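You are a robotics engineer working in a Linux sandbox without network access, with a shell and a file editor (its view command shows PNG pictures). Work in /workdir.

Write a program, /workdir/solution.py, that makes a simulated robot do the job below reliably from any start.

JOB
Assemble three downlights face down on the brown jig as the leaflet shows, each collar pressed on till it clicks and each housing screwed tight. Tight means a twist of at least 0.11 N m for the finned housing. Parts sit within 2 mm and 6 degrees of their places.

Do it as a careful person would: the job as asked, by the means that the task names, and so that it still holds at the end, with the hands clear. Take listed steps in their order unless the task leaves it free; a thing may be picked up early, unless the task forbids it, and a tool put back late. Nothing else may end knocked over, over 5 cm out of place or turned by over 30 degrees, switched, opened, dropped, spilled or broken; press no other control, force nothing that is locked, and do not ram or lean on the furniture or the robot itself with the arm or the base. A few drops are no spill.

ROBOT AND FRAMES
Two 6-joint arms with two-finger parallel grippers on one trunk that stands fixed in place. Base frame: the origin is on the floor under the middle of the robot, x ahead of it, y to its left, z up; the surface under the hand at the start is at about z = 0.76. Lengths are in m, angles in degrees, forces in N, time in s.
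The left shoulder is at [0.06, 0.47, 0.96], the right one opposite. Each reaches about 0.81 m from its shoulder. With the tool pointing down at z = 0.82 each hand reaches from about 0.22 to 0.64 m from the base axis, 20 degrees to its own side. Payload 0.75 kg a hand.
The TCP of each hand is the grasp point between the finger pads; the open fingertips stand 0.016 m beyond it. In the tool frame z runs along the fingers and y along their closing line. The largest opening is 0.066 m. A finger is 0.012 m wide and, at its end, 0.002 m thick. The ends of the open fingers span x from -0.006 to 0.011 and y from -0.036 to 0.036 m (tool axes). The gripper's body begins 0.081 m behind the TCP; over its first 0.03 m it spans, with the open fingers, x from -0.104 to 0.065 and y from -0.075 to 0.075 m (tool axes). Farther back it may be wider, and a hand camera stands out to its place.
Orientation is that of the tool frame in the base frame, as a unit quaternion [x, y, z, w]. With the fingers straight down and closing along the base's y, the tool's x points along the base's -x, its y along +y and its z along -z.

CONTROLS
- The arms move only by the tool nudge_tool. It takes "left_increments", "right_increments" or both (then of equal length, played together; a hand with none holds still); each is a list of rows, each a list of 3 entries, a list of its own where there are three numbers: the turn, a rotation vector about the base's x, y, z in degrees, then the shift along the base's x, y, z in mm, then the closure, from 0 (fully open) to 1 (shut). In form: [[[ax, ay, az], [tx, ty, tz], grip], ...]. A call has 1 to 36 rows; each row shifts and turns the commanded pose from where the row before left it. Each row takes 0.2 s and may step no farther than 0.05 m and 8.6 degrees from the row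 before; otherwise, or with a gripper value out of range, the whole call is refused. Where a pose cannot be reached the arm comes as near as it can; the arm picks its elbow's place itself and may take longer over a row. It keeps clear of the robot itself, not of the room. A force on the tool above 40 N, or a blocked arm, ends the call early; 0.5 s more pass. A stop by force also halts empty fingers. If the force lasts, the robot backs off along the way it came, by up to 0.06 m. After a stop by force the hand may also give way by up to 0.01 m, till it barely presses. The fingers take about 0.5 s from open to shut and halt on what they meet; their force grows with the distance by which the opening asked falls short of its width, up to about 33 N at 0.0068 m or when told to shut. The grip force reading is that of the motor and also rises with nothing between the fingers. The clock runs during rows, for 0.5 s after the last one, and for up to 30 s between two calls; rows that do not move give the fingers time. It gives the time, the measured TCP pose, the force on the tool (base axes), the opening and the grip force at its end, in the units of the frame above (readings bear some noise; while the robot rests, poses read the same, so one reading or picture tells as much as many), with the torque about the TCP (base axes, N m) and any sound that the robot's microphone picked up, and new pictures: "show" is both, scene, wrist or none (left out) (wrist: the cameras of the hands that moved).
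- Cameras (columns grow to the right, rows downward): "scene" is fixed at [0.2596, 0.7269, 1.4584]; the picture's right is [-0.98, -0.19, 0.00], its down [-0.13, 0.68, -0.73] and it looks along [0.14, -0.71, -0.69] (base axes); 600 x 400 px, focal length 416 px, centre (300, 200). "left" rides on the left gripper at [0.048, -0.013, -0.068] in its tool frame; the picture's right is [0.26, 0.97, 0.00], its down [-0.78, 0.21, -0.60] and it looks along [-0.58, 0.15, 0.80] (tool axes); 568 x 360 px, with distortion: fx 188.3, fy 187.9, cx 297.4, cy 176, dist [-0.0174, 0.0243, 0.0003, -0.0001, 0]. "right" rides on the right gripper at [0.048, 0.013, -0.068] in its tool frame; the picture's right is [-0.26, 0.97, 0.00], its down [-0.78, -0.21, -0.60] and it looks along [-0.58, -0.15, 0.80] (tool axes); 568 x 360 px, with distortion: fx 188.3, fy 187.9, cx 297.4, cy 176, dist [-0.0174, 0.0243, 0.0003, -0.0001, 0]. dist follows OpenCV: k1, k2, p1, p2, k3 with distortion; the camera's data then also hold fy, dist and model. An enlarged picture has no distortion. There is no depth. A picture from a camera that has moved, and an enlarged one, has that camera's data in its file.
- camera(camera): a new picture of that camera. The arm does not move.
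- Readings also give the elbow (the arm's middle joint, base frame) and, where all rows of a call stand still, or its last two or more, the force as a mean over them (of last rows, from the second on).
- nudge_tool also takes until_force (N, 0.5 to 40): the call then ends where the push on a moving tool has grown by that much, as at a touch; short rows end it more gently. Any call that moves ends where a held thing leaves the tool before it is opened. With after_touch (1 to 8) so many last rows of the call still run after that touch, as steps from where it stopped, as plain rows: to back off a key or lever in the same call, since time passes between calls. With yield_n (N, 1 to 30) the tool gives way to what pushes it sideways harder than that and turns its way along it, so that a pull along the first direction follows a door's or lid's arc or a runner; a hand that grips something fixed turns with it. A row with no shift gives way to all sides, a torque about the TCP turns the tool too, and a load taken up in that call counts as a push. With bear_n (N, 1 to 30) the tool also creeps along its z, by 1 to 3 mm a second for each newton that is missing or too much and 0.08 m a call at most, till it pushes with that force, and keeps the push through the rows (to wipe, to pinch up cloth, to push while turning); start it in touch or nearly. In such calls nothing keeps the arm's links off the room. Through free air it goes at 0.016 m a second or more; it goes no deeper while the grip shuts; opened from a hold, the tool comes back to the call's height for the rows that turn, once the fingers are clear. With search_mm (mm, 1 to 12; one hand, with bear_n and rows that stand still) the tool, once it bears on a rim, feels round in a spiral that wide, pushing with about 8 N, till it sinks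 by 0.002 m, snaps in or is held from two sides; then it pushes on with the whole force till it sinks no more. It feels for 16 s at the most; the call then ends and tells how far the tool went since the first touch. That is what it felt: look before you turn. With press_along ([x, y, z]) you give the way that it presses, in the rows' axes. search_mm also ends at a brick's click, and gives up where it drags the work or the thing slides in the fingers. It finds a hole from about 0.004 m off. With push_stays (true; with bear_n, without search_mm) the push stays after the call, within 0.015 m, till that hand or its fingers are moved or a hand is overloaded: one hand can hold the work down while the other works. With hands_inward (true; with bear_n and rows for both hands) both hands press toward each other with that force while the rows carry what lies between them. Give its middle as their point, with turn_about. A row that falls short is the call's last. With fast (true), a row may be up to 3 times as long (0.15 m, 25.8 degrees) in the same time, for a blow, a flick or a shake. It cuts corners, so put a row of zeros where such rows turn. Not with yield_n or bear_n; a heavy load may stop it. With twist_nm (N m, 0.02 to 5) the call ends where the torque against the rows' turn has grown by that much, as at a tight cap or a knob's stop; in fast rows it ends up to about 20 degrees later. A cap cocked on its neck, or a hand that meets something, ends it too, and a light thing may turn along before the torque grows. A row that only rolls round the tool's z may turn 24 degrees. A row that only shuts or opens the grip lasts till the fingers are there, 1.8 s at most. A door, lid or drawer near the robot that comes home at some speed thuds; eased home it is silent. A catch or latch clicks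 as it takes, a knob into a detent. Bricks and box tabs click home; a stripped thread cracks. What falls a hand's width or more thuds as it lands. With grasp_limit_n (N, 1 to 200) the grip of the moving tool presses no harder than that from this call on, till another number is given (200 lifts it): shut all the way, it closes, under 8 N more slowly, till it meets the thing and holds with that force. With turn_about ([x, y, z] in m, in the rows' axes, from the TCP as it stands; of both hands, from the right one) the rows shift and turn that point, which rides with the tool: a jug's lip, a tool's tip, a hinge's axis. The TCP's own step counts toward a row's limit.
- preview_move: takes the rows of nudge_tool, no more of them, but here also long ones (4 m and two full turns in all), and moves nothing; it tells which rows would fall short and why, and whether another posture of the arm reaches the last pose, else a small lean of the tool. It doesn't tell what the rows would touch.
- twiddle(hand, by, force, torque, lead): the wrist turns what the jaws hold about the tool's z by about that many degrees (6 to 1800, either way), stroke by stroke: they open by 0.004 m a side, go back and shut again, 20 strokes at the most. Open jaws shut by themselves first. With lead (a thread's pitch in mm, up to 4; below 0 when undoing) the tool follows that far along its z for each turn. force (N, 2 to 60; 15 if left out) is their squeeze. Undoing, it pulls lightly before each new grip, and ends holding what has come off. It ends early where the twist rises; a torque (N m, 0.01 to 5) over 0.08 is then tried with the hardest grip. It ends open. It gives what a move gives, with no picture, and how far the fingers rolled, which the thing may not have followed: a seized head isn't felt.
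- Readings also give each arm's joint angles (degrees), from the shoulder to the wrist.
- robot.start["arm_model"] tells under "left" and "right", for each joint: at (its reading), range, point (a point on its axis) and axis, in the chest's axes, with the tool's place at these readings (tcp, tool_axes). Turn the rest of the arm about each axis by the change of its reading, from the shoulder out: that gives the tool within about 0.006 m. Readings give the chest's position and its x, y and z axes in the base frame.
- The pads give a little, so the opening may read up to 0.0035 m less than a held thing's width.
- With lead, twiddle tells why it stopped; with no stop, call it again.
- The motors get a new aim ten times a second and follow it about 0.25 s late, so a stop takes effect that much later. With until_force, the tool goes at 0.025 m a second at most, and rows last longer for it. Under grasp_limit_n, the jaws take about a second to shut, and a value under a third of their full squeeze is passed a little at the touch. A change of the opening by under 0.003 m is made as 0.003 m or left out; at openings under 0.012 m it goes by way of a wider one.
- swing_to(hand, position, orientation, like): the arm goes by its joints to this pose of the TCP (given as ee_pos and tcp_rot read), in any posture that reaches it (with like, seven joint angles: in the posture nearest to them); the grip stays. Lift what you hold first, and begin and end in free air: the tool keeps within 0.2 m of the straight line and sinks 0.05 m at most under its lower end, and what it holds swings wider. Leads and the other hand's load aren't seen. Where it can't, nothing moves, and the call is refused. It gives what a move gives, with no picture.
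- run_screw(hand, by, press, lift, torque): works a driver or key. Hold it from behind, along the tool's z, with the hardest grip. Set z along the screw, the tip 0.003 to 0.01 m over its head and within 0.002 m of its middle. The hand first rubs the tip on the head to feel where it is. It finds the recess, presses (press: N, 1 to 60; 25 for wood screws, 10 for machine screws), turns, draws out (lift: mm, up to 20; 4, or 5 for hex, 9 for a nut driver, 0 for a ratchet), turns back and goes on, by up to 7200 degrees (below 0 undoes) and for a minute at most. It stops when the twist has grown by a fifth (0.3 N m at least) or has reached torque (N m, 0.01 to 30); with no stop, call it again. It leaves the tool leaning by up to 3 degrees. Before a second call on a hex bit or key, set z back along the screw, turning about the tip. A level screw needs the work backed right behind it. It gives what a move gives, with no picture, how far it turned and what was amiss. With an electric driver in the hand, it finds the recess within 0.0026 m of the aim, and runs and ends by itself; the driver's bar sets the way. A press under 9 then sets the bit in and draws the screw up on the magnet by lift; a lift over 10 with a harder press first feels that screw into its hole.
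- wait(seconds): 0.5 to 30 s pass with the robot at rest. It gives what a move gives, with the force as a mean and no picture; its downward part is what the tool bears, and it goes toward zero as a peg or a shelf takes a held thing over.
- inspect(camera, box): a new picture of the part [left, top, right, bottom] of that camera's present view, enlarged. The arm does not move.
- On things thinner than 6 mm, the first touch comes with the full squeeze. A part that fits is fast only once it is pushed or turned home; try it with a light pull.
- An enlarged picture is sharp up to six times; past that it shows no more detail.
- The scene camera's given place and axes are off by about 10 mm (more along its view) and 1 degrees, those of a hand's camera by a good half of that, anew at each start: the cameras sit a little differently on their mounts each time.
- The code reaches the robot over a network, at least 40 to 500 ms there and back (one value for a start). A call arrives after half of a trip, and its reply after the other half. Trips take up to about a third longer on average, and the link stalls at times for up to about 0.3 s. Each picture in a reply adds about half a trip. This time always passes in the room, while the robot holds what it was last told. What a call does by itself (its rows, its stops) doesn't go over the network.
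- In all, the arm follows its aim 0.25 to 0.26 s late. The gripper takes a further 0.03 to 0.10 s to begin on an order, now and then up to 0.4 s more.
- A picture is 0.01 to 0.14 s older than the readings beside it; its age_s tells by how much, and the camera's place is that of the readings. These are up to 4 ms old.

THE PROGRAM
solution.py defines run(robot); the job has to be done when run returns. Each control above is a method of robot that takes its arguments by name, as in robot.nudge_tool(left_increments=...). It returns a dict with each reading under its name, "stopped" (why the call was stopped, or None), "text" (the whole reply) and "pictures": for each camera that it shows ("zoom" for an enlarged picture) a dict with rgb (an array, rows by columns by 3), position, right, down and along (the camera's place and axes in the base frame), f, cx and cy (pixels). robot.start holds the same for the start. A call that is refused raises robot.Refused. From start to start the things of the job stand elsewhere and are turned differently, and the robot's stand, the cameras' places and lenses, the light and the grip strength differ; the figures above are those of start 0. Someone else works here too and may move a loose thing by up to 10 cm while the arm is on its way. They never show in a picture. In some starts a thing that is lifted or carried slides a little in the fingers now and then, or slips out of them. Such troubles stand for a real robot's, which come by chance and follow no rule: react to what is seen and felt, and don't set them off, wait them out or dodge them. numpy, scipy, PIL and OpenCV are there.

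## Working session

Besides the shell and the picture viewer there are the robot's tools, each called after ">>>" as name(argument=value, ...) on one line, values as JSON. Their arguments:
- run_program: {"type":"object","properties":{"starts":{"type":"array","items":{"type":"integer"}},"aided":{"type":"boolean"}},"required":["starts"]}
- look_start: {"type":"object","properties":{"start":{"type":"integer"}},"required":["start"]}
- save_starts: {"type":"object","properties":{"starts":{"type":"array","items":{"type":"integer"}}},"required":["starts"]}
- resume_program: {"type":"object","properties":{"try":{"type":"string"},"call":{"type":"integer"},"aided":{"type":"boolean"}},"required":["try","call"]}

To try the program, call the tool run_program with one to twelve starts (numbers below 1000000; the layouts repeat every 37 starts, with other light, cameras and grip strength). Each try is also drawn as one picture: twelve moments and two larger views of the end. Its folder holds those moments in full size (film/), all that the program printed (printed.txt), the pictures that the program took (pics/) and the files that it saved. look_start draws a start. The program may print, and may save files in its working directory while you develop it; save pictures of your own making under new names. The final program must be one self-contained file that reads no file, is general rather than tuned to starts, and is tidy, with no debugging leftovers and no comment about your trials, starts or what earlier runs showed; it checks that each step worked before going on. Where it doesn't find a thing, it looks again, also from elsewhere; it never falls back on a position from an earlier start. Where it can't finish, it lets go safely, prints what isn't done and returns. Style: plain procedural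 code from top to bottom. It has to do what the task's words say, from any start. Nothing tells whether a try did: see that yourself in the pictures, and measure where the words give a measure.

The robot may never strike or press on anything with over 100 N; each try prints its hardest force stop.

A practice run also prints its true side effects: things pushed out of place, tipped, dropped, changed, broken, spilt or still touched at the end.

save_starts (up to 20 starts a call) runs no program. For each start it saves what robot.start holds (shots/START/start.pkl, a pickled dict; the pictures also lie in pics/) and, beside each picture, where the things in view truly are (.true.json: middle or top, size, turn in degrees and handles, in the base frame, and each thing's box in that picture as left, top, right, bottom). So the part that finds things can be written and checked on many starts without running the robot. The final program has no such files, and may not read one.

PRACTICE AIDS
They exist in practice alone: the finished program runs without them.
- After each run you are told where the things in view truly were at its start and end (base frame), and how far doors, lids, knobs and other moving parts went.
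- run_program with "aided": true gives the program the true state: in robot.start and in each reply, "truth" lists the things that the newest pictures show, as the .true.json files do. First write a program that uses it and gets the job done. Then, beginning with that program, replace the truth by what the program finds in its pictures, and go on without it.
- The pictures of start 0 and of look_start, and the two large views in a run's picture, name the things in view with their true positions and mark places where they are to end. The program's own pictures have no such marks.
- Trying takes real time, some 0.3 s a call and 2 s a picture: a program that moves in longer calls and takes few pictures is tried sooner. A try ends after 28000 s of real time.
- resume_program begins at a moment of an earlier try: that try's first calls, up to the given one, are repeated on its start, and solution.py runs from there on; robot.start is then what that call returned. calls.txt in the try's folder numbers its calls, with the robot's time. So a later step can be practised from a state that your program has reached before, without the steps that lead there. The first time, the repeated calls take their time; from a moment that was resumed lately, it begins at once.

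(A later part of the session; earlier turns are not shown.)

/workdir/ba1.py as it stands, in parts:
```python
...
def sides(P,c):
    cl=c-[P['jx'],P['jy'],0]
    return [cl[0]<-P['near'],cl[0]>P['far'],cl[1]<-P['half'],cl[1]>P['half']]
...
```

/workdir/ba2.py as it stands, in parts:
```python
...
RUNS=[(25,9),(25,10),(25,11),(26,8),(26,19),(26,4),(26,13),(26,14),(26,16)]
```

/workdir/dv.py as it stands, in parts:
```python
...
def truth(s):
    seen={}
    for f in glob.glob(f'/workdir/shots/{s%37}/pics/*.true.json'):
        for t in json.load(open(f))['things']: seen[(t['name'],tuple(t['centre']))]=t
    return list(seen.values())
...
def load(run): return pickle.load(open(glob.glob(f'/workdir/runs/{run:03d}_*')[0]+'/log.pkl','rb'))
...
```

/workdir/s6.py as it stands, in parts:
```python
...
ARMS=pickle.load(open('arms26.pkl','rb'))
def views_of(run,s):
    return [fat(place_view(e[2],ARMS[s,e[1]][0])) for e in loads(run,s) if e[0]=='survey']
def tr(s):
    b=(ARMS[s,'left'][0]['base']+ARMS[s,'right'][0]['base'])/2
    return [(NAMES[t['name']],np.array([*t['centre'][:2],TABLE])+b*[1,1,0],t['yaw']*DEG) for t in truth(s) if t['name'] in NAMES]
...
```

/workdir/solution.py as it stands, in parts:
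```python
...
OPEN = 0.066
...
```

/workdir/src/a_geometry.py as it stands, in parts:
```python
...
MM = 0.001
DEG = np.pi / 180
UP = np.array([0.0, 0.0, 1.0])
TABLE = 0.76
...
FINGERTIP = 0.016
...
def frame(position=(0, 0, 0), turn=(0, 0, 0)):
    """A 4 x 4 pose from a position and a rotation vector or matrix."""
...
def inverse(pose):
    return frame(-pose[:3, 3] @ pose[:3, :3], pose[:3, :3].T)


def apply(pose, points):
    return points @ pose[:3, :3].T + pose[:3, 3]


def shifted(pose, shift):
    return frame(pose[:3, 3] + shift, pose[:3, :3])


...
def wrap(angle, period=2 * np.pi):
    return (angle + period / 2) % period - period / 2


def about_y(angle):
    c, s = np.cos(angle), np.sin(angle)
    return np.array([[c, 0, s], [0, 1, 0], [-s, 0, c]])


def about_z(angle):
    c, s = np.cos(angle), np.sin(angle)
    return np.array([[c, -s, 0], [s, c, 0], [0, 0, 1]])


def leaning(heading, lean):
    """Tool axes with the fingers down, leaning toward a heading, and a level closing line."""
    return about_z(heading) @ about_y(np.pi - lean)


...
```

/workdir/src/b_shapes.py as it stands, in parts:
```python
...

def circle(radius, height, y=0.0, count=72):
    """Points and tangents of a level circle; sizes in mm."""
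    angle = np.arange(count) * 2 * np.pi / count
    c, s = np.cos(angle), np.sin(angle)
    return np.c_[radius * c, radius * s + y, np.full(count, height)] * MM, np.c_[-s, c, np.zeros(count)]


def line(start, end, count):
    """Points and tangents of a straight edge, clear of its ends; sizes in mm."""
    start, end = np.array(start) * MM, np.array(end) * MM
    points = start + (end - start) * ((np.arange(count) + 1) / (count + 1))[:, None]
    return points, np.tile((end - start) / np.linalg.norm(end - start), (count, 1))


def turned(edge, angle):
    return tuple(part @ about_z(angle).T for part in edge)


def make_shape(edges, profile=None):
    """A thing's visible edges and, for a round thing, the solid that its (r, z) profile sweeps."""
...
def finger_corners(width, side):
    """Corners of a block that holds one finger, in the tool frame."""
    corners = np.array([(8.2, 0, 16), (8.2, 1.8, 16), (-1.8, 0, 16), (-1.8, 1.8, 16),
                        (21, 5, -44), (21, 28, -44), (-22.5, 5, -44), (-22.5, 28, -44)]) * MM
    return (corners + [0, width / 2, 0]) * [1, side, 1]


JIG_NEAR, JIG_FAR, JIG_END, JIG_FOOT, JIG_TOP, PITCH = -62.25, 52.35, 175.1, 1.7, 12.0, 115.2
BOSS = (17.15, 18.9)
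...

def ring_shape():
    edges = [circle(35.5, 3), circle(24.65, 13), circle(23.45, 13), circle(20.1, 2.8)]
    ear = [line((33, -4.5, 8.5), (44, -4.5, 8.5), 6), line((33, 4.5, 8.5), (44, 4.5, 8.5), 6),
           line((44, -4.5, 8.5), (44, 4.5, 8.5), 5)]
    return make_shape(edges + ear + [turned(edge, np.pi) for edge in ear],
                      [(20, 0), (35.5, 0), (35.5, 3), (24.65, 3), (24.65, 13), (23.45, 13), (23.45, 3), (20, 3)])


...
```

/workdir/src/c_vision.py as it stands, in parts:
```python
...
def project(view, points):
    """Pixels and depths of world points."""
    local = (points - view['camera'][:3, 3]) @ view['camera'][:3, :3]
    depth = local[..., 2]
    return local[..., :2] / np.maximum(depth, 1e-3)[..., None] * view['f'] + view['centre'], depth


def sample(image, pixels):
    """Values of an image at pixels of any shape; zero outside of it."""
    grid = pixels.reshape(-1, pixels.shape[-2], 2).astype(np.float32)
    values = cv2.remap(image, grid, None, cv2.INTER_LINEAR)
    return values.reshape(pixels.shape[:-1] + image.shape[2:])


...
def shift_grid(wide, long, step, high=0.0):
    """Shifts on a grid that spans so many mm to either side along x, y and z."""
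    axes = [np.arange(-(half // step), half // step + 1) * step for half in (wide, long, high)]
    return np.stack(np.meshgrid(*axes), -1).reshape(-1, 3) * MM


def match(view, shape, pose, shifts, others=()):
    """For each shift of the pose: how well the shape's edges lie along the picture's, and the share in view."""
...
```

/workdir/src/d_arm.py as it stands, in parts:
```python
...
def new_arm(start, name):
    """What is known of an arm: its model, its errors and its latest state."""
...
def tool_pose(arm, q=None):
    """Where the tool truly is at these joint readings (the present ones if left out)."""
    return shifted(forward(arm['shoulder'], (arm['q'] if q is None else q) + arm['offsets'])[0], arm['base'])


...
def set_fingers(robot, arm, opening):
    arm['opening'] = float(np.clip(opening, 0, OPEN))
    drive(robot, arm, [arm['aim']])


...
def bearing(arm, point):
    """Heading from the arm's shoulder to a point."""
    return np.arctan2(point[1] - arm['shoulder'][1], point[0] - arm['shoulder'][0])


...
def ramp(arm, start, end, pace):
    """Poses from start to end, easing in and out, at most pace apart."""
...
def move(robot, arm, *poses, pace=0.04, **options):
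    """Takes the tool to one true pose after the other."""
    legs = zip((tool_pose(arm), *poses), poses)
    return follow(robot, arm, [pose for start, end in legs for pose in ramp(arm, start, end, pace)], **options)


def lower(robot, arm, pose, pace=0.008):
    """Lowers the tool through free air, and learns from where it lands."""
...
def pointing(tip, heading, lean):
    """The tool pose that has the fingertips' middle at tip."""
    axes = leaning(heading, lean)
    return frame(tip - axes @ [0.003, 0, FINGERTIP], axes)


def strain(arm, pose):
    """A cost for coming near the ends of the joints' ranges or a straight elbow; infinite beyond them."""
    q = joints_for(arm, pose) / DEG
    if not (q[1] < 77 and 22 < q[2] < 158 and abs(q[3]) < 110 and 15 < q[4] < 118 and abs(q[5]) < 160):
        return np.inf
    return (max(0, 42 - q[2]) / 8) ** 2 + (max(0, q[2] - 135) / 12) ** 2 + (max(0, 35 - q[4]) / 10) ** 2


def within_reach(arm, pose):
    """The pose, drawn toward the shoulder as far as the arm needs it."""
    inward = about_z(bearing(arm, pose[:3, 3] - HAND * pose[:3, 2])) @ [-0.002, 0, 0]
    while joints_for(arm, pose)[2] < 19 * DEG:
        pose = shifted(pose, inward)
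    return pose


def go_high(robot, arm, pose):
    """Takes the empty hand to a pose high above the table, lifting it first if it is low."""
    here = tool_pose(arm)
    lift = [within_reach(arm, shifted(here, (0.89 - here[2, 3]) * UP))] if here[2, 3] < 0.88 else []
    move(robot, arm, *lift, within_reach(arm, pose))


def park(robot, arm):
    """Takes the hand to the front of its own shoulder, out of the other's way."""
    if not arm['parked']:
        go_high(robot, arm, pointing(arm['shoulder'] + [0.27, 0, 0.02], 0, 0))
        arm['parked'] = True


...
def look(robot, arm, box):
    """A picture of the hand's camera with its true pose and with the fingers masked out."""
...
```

View /workdir/v/a.png

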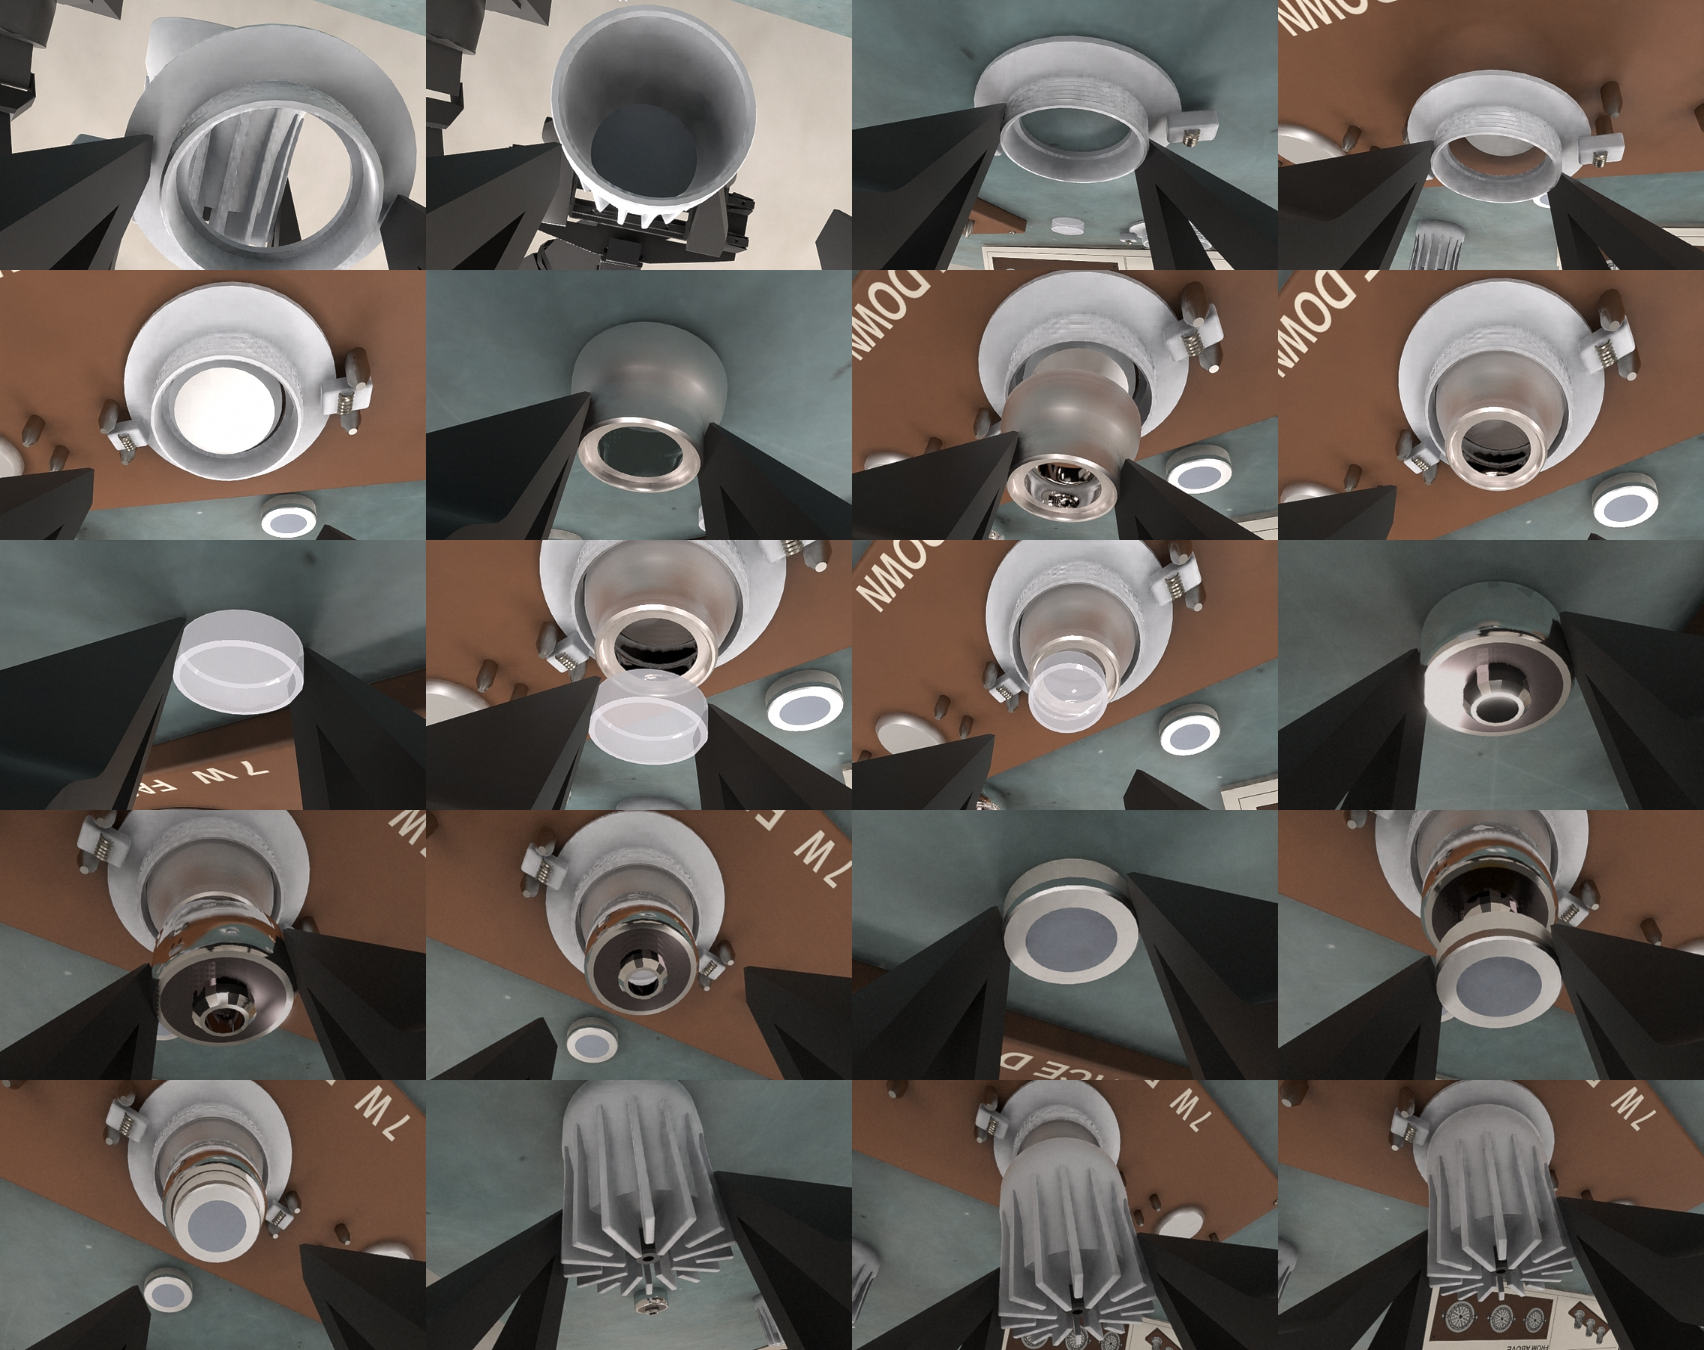

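```bash
cd /workdir; python3 - <<'E'
p='/workdir/src/b_shapes.py'; s=open(p).read()
i=s.index("def ring_shape():")
s=s[:i]+'''PINS = [(x, y) for x in (-8.0, 8.0) for y in (-40.5, 40.5)]
PIN_TOP = 30.0
STATION_SHAPE = make_shape([circle(*BOSS), circle(18.5, JIG_TOP)] + [circle(1.6, PIN_TOP, x, y, 12) for x, y in PINS]
                           + [circle(3.2, JIG_TOP, x, y, 12) for x, y in PINS])

LEAFLET_HALF, LEAFLET_SLOPE, LEAFLET_TOP = 210, 56.5 * DEG, 265
LEAFLET_SHAPE = make_shape([line((0, -LEAFLET_HALF, 1.3), (0, LEAFLET_HALF, 1.3), 40)] + [
    line((0, y, 1.3), (150 * np.cos(LEAFLET_SLOPE), y, 1.3 + 150 * np.sin(LEAFLET_SLOPE)), 30)
    for y in (-LEAFLET_HALF, LEAFLET_HALF)])

EAR = [line((33, -4.5, 8.5), (44, -4.5, 8.5), 6), line((33, 4.5, 8.5), (44, 4.5, 8.5), 6),
       line((44, -4.5, 8.5), (44, 4.5, 8.5), 5)]
EARS = EAR + [turned(edge, np.pi) for edge in EAR]
FINS = [turned(line((11, y, 62), (26.3, y, 62), 4), k * np.pi / 8) for k in range(16) for y in (-1, 1)]
SHAPES = {
    'ring': make_shape([circle(35.5, 3), circle(24.65, 13), circle(23.45, 13), circle(20.1, 2.8)] + EARS,
                       [(20, 0), (35.5, 0), (35.5, 3), (24.65, 3), (24.65, 13), (23.45, 13), (23.45, 3), (20, 3)]),
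    'bowl': make_shape([circle(10.9, 23.4), circle(15.5, 25.7), circle(22, 0)],
                       [(0, 0), (22, 0), (21, 10), (15.5, 20), (15.5, 25.7), (13.7, 25.7), (13.7, 23.4), (0, 23.4)]),
    'lens': make_shape([circle(13.3, 8.3), circle(13.3, 1)], [(0, 0), (13.3, 0), (13.3, 8.3), (0, 8.3)]),
    'collar': make_shape([circle(4.9, 22.5, count=36), circle(16.15, 17.5), circle(18.1, 17), circle(19, 0)],
                         [(0, 0), (19, 0), (18.1, 17), (8, 17.5), (6.1, 22.3), (0, 22.3)]),
    'led': make_shape([circle(9.9, 9.5), circle(14.7, 9.2), circle(14.75, 0)],
                      [(0, 0), (14.75, 0), (14.75, 9.3), (0, 9.3)]),
    'housing': make_shape([circle(28.5, 0)] + FINS, [(0, 0), (28.5, 0), (26.3, 62), (0, 62)])}

# The leaflet's steps in their order. In mm: the width that the fingers read, the height of their tips on
# the part, the part's height over the table when seated, and a height over that at which it is still free.
PARTS = {
    'ring': {'width': 48.5, 'hold': 4.5, 'seat': 12.0, 'free': 18, 'base': None},
    'bowl': {'width': 30.5, 'hold': 19.0, 'seat': 14.8, 'free': 13, 'base': 'ring'},
    'lens': {'width': 25.4, 'hold': 3.5, 'seat': 39.0, 'free': 6, 'base': 'bowl'},
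    'collar': {'width': 36.1, 'hold': 6.0, 'seat': 35.0, 'free': 9, 'base': 'bowl'},
    'led': {'width': 28.9, 'hold': 3.0, 'seat': 51.5, 'free': 8, 'base': 'collar'},
    'housing': {'width': 52.0, 'hold': 42.0, 'seat': 19.0, 'free': 10, 'base': 'ring'}}


'''
s=s.replace("def circle(radius, height, y=0.0, count=72):","def circle(radius, height, x=0.0, y=0.0, count=72):").replace("np.c_[radius * c, radius * s + y,","np.c_[radius * c + x, radius * s + y,")
open(p,'w').write(s)
E
cat > src/f_survey.py <<'E'
# ---------------------------------------------------------------- finding the parts and the leaflet

SURVEY_BOX = (117, 0, 477, 228)
# A kind's edges may also be found on the kinds before it, so those are told first. With the least score.
LEAST_SCORES = {'ring': 0.57, 'housing': 0.42, 'bowl': 0.74, 'collar': 0.68, 'led': 0.76, 'lens': 0.76}


def station_pose(world, station):
    return shifted(world['jig'], [0, station * PITCH * MM, 0])


def grounded(world, places):
    """The places at the height of the table or, where it lies under them, of the jig."""
    x, y, _ = (places - world['jig'][:3, 3]).T / MM
    on_jig = (x > JIG_NEAR) & (x < JIG_FAR) & (np.abs(y) < JIG_END)
    return np.c_[places[:, :2], TABLE + on_jig * JIG_TOP * MM]


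def take_arm(robot, world, side):
    """The arm of this side, with the other one out of its way."""
    park(robot, world['arms'][-side])
    return world['arms'][side]


def viewpoint(arm, place, turn):
    """A pose high above the table from which the camera has this place in the middle of its picture."""
    heading = bearing(arm, place) / 2 + turn
    for lean in np.arange(0, 36, 5) * DEG:
        back = 0.27 * np.tan(lean + 0.2) - 0.05 - 0.06 * np.sin(lean)
        pose = pointing(place + about_z(heading) @ [-back, 0, 0.19], heading, lean)
        if np.isfinite(strain(arm, pose)):
            break
    return pose


def look_over(robot, world, places, turn=0.0):
    """Views of these places on the table, each by the arm of its side."""
    views = []
    for x, y in places:
        arm = take_arm(robot, world, 1 if y > 0 else -1)
        if arm['opening'] < OPEN:
            set_fingers(robot, arm, OPEN)
        go_high(robot, arm, viewpoint(arm, np.array([np.clip(x, 0.26, 0.68), y, TABLE]), turn))
        views.append(look(robot, arm, SURVEY_BOX))
    return views


def table_grid(world, shift=0.0):
    """Places whose views cover the table, in a serpentine."""
    rows = world['jig'][1, 3] + (np.arange(-2.5, 3) + shift) * 0.18
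    return [(x, y) for k, y in enumerate(rows) for x in (0.28, 0.41, 0.54, 0.67)[::1 if k % 2 else -1]]


def candidates(world, view, kind):
    """Scores and places of whatever in a view might be a part of this kind."""
    eye, shape = view['camera'][:3, 3], SHAPES[kind]
    tiles = grounded(world, eye + shift_grid(320, 320, 40))
    tiles = tiles[(np.abs(tiles[:, 0] - 0.49) < 0.31) & (np.linalg.norm(tiles - eye, axis=1) < 0.44)]
    busy = cv2.blur((np.linalg.norm(view['directions'], axis=2) > 0.7) * view['free'].astype(np.float32), (41, 41))
    shifts, found = shift_grid(20, 20, 2), []
    for tile in tiles[sample(busy, project(view, tiles + shape['top'] * UP)[0]) > 0.03]:
        scores = match(view, shape, frame(tile), shifts)[0]
        if scores.max() > 0.75 * LEAST_SCORES[kind]:
            found.append((scores.max(), tile + shifts[scores.argmax()]))
    return found


def assess(views, kind, place):
    """How well the views bear out a part of this kind near a place: score, weight of the views, and place."""
    shape, shifts = SHAPES[kind], shift_grid(4, 4, 1)
    scores, weights, places = [0.0], [0.02], [place]
    for view in views:
        distance = np.linalg.norm(view['camera'][:3, 3] - place)
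        top = project(view, place[None] + shape['top'] * UP)[0]
        if distance < 0.46 and sample(view['free'], top)[0]:
            agreement, seen = match(view, shape, frame(place), shifts)
            best = agreement.argmax()
            scores.append(agreement[best])
            weights.append(seen[best] ** 4 * (0.3 / distance) ** 3)
            places.append(place + shifts[best])
    return np.average(scores, 0, weights), sum(weights), np.average(places, 0, weights)


def ear_heading(views, place):
    """The heading of the ears of a ring that lies at this place."""
    headings, ears, shifts = np.arange(0, 180, 4) * DEG, make_shape(EARS), shift_grid(3, 3, 1)
    total = np.zeros(len(headings))
    for view in views:
        if np.linalg.norm(view['camera'][:3, 3] - place) < 0.42 and sample(view['free'], project(view, place[None])[0])[0]:
            total += [np.prod(match(view, ears, frame(place, heading * UP), shifts), 0).max() for heading in headings]
    return headings[total.argmax()]


def is_vacant(world, kind, place):
    """Whether a part of this kind could lie here, given the stations and the parts that are known."""
    taken = [(station_pose(world, k), 0.03) for k in (-1, 0, 1)]
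    taken += [(part['pose'], SHAPES[part['kind']]['radius']) for part in world['parts'] if part['pose'] is not None]
    return all(np.linalg.norm(pose[:2, 3] - place[:2]) > radius + SHAPES[kind]['radius'] - 0.008
               for pose, radius in taken)


def find_parts(world, views):
    """Forgets the loose parts that the views show to be gone, and finds places for the missing ones."""
    for part in world['parts']:
        if part['pose'] is not None and part['station'] is None:
            score, weight, _ = assess(views, part['kind'], part['pose'][:3, 3])
            if weight > 0.6 and score < LEAST_SCORES[part['kind']] - 0.15:
                part['pose'] = None
    for kind, least in LEAST_SCORES.items():
        missing = [part for part in world['parts'] if part['kind'] == kind and part['pose'] is None]
        if not missing:
            continue
        places = []
        for _, place in sorted((one for view in views for one in candidates(world, view, kind)), key=lambda c: -c[0]):
            if is_vacant(world, kind, place) and all(np.linalg.norm(place - other) > 0.005 for other in places):
                places.append(place)
        for score, _, place in sorted((assess(views, kind, place) for place in places), key=lambda a: -a[0]):
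            if missing and score > least and is_vacant(world, kind, place):
                missing.pop()['pose'] = frame(place, UP * (ear_heading(views, place) if kind == 'ring' else 0))
                print('found', kind, round(score, 2), place)  #dev


def find_leaflet(world, views):
    """The pose of the middle of the leaflet's foot."""
    shifts, best = shift_grid(60, 260, 3), (-1, None)
    views = [view for view in views if view['camera'][0, 3] > 0.3]
    for yaw in np.arange(-6, 7, 2) * DEG:
        guess = frame(world['jig'][:3, 3] + [0.16, 0.1, 0], yaw * UP)
        agreement, seen = np.stack([match(view, LEAFLET_SHAPE, guess, shifts) for view in views], 1)
        scores = (agreement * (0.2 + 0.8 * seen)).sum(0) / (seen.sum(0) + 0.5)
        if scores.max() > best[0]:
            best = scores.max(), shifted(guess, shifts[scores.argmax()])
    print('leaflet', round(best[0], 2), best[1][:3, 3] - world['jig'][:3, 3])  #dev
    return best[1]


def search(robot, world, part):
    """Looks for a missing part around where it was last seen, then over the whole table from other sides."""
    x, y = part['last seen'][:2]
    nearby = [(x, y), (x + 0.09, y + 0.08), (x - 0.09, y + 0.08), (x - 0.09, y - 0.08), (x + 0.09, y - 0.08)]
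    for places, turn in ((nearby, 0), (table_grid(world, 0.3), 20), (table_grid(world, -0.3), -20)):
        find_parts(world, look_over(robot, world, places, turn * DEG))
        if part['pose'] is not None:
            return True
    return False


E
cat > src/g_plan.py <<'E'
# ---------------------------------------------------------------- keeping clear and choosing grips

HEADINGS = np.arange(-180, 180, 10) * DEG
LEANS = np.array([0, 8, 15, 21, 27, 32, 37, 42]) * DEG
PAD_EDGE = 7.8 * MM


def box_points(xs, ys, zs):
    return np.stack(np.meshgrid(xs, ys, zs), -1).reshape(-1, 3) * MM


BODY = np.vstack([box_points(np.linspace(-107, 68, 7), np.linspace(-78, 78, 7), [-78]),
                  box_points([27, 50, 73], np.linspace(-38, 38, 5), [-47]),
                  box_points([73], np.linspace(-38, 38, 5), [-65, -83]),
                  box_points([-107, 68], [-78, 0, 78], [-125]), box_points([-55, 55], [-55, 55], [-170, -220])])


def finger_points(opening):
    """Points along the edges of both fingers, in the tool frame."""
    shares = np.array([0, 0.08, 0.17, 0.28, 0.4, 0.55, 0.75, 1, 1.3])[:, None, None]
    corners = [finger_corners(opening, side) for side in (-1, 1)]
    return np.vstack([(block[:4] + shares * (block[4:] - block[:4])).reshape(-1, 3) for block in corners])


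def posts(world, apart_from=None):
    """Upright cylinders (x, y, top, radius) for the parts, pins and bosses, without those around a given axis."""
    pins = [(x, y, PIN_TOP, 3.5) for x, y in PINS] + [(0, 0, BOSS[1], BOSS[0] + 1)]
    things = [(station_pose(world, k), pins) for k in (-1, 0, 1)]
    for part in world['parts']:
        if part['pose'] is not None:
            shape = SHAPES[part['kind']]
            things.append((part['pose'], [(0, 0, 3, 35.5), (0, 0, 13, 24.7), (-38.5, 0, 11, 6.5), (38.5, 0, 11, 6.5)]
                           if part['kind'] == 'ring' else [(0, 0, shape['top'] / MM, shape['radius'] / MM)]))
    rows = np.vstack([np.c_[apply(pose, np.array(own)[:, :3] * MM), np.array(own)[:, 3] * MM] for pose, own in things])
    return rows if apart_from is None else rows[np.linalg.norm(rows[:, :2] - apart_from[:2], axis=1) > 0.005]


def gaps(world, cylinders, points):
    """The least distance of the points from each of the cylinders, from the jig's board and from the leaflet."""
    aside = np.linalg.norm(points[:, None, :2] - cylinders[:, :2], axis=2) - cylinders[:, 3]
    x, y, z = (points - world['jig'][:3, 3]).T / MM
    board = np.max([JIG_NEAR - x, x - JIG_FAR, np.abs(y) - JIG_END, z - JIG_TOP], 0).min() * MM
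    x, y, z = apply(inverse(world['leaflet']), points).T / MM
    sheet = np.max([z * np.cos(LEAFLET_SLOPE) - x * np.sin(LEAFLET_SLOPE), np.abs(y) - LEAFLET_HALF, z - LEAFLET_TOP], 0)
    return np.r_[np.maximum(aside, points[:, 2:] - cylinders[:, 2]).min(0), board, (sheet.min() - 4) * MM]


def grip_opening(kind):
    return min(OPEN, (PARTS[kind]['width'] + 11) * MM)


def grip_pose(kind, place, heading, lean):
    """The tool pose that holds a part of this kind standing at place."""
    axes, pad = leaning(heading, lean), (3 + 6 * np.sin(lean)) * MM
    height = PARTS[kind]['hold'] * MM + (PAD_EDGE - pad) * np.sin(lean)
    return frame(place + height * UP - axes @ [pad, 0, FINGERTIP], axes)


def grip_costs(world, arm, kind, place):
    """For each heading and lean, how awkward it is to hold a part at this place; infinite where it can't be."""
    costs = np.full((len(HEADINGS), len(LEANS)), np.inf)
    cylinders = posts(world, apart_from=place)
    cylinders = cylinders[np.linalg.norm(cylinders[:, :2] - place[:2], axis=1) < 0.22]
    hand = np.vstack([BODY, finger_points(grip_opening(kind))])
    for (row, column), _ in np.ndenumerate(costs):
        turn, lean = wrap(HEADINGS[row] - bearing(arm, place)), LEANS[column]
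        if abs(turn) > 88 * DEG:
            continue
        pose = grip_pose(kind, place, HEADINGS[row], lean)
        cost = strain(arm, pose)
        if np.isfinite(cost):
            points = apply(pose, hand)
            room = np.r_[gaps(world, cylinders, points), points[:len(BODY), 2].min() - TABLE] / MM
            if room.min() > 0.5:
                crowding = (np.maximum(9 - room, 0) / 3) ** 2
                costs[row, column] = cost + crowding.sum() + (lean / (18 * DEG)) ** 2 + (turn / (70 * DEG)) ** 2
    return costs


def best_carry(arm, taking, leaving, turn=None):
    """The cheapest way for an arm to take and leave a part at one lean, given both places' grip costs.

    A ring has to be turned by a given angle on the way, give or take half a turn.
    """
    total = taking[:, None] + leaving[None]
    if turn is not None:
        total = total + np.where(np.abs(wrap(HEADINGS[None] - HEADINGS[:, None] - turn, np.pi)) < 5.1 * DEG, 0, np.inf)[..., None]
    first, last, column = np.unravel_index(total.argmin(), total.shape)
    return {'cost': total.min(), 'arm': arm, 'heading': HEADINGS[first], 'end heading': HEADINGS[last],
            'lean': LEANS[column]}


def resting_places(world, part):
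    """Some roomy places on the table that both arms reach."""
    near = world['jig'][0, 3] - 0.21
    places = np.array([(x, y, TABLE) for x in np.arange(near, 0.47, 0.015) for y in np.arange(-0.2, 0.21, 0.015)])
    cylinders = posts(world, apart_from=part['pose'][:3, 3])
    room = np.array([gaps(world, cylinders, place[None] - UP).min() for place in places])
    room = np.minimum(room, [gaps(world, cylinders, place[None] - UP)[-2:].min() for place in places])
    merit = np.minimum(room, 0.09) - 0.15 * np.abs(places[:, 1]) - 0.15 * places[:, 0]
    chosen = []
    for k in np.argsort(-merit):
        if (room[k] > SHAPES[part['kind']]['radius'] + 0.016 and len(chosen) < 5
                and all(np.linalg.norm(places[k] - other) > 0.05 for other in chosen + [part['pose'][:3, 3]])):
            chosen.append(places[k])
    return chosen


def plan_carry(world, part, station):
    """The next carry that brings a part toward a station: straight there, or to a place to take it anew."""
    kind, arms = part['kind'], list(world['arms'].values())
    seat = station_pose(world, station)[:3, 3] + PARTS[kind]['seat'] * MM * UP
    taking = [grip_costs(world, arm, kind, part['pose'][:3, 3]) for arm in arms]
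    seating = [grip_costs(world, arm, kind, seat) for arm in arms]
    turn = np.pi / 2 - heading_of(part['pose']) if kind == 'ring' else None
    carries = [{**best_carry(arm, take, leave, turn), 'place': None} for arm, take, leave in zip(arms, taking, seating)]
    detour = 4 + 2 * part['carries']
    if min(carry['cost'] for carry in carries) > min(map(np.min, taking)) + min(map(np.min, seating)) + detour:
        for place in resting_places(world, part):
            resting = [grip_costs(world, arm, kind, place) for arm in arms]
            onward = min(best_carry(arm, take, leave)['cost'] for arm, take, leave in zip(arms, resting, seating))
            for arm, take, leave in zip(arms, taking, resting):
                carry = best_carry(arm, take, leave / 2)
                carries.append({**carry, 'cost': carry['cost'] + onward + detour, 'place': place})
    return min(carries, key=lambda carry: carry['cost'])


def travel(robot, world, arm, goal):
    """Lifts the hand and what it holds just clear of the things on its way, crosses over, and lowers it to goal."""
    here, cylinders = tool_pose(arm), posts(world)
    hand = np.vstack([BODY, finger_points(max(arm['opening'], arm['width']))])
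    if arm['load']:
        reach = 46 if arm['load']['kind'] == 'ring' else SHAPES[arm['load']['kind']]['radius'] / MM
        rim = np.vstack([circle(reach, 0, count=16)[0], circle(reach / 2, 0, count=6)[0]])
        hand = np.vstack([hand, apply(arm['held'], rim)])
    for level in TABLE + np.arange(0.025 if arm['load'] else 0.095, 0.24, 0.01):
        ends = [within_reach(arm, shifted(pose, max(0.0, level - pose[2, 3]) * UP)) for pose in (here, goal)]
        way = [apply(pose, hand) for pose in ramp(arm, *ends, 0.015)]
        if all(min(gaps(world, cylinders, points).min(), points[:, 2].min() - TABLE) > 0.012 for points in way):
            break
    reply = move(robot, arm, *ends, pace=0.03 if arm['load'] else 0.045)
    return reply if reply['stopped'] or ends[1][2, 3] < goal[2, 3] + 0.002 else lower(robot, arm, goal, 0.015)


E
python3 - <<'E'
p='/workdir/src/a_geometry.py'; s=open(p).read()
s=s.replace('''def about_y(angle):''','''def heading_of(pose):
    return np.arctan2(pose[1, 0], pose[0, 0])


def levelled(pose):
    return frame(pose[:3, 3], heading_of(pose) * UP)


def about_y(angle):''')
open(p,'w').write(s)
E
cat > p1.py <<'E'
from s6 import *
import time
def mkworld(s,arms_from=8):
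    T=truth(s); 
    st=pickle.load(open(f'shots/{s}/start.pkl','rb'))
    arms={1:new_arm(st,'left'),-1:new_arm(st,'right')}
    return arms
if __name__=='__main__':
  for run,s in RUNS:
    t=time.time(); V=views_of(run,s); T=tr(s); jig=ARMS[s,'left'][1]
    arms={1:ARMS[s,'left'][0],-1:ARMS[s,'right'][0]}
    world={'jig':jig,'arms':arms,'parts':[{'kind':k,'pose':None,'station':None,'carries':0} for k in PARTS for _ in range(3)]}
    import io,contextlib
    with contextlib.redirect_stdout(io.StringIO()): find_parts(world,V)
    t1=time.time(); world['leaflet']=find_leaflet(world,V); t2=time.time()
    out=[]
    for p in world['parts']:
        if p['pose'] is None: out.append(p['kind']+' MISSING'); continue
        d=[(np.linalg.norm(p['pose'][:3,3]-t_[1]),t_) for t_ in T]; d,t_=min(d,key=lambda a:a[0])
        if d>0.006 or t_[0]!=p['kind']: out.append(f"{p['kind']} ({t_[0]} {d*1e3:.0f})")
        elif p['kind']=='ring': out.append(f"ear {wrap(heading_of(p['pose'])-t_[2],np.pi)/DEG:.0f}")
    print(s,round(t1-t),round(t2-t1),out)
    pickle.dump(world,open(f'world{s}.pkl','wb'))
E
python3 p1.py
```

```text
leaflet 0.67 [0.145 0.067 0.   ]
9 16 4 ['ear 0', 'ear -1', 'ear 1', 'lens (collar 135)', 'housing (collar 87)']
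leaflet 0.75 [0.16  0.172 0.   ]
10 13 4 ['ring MISSING', 'ear -1', 'ear 1', 'lens (lens 67)', 'lens (led 52)', 'collar MISSING', 'collar (collar 7)', 'housing MISSING', 'housing (housing 7)', 'housing (housing 7)']
leaflet 0.66 [0.151 0.184 0.   ]
11 14 4 ['ring MISSING', 'ear -1', 'ear 1', 'lens (ring 140)', 'housing (collar 112)']
leaflet 0.7 [0.172 0.163 0.   ]
8 16 4 ['ear 0', 'ear 1', 'ear -1', 'lens (led 64)', 'housing (collar 122)']
leaflet 0.81 [0.151 0.229 0.   ]
19 17 4 ['ear 0', 'ear -1', 'ear -1', 'lens MISSING', 'collar (collar 99)', 'housing (led 70)']
leaflet 0.74 [0.16  0.175 0.   ]
4 16 4 ['ring (ring 8)', 'ring (ring 7)', 'ear -1', 'lens (lens 7)', 'lens (bowl 89)', 'lens (collar 67)', 'collar (collar 7)', 'collar (collar 7)', 'led (led 7)', 'housing (housing 9)', 'housing (housing 7)']
leaflet 0.73 [0.136 0.124 0.   ]
13 18 4 ['ear 1', 'ear 2', 'ear -2', 'lens (led 61)', 'housing MISSING', 'housing (led 133)']
leaflet 0.74 [0.136 0.199 0.   ]
14 19 4 ['ear 1', 'ear 0', 'ear -2', 'lens (bowl 120)', 'lens (collar 63)', 'housing (housing 7)']
leaflet 0.73 [0.148 0.226 0.   ]
16 16 4 ['ear -1', 'ear -1', 'ring (ring 6)', 'bowl (bowl 6)', 'lens (led 182)', 'housing (housing 120)']
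```

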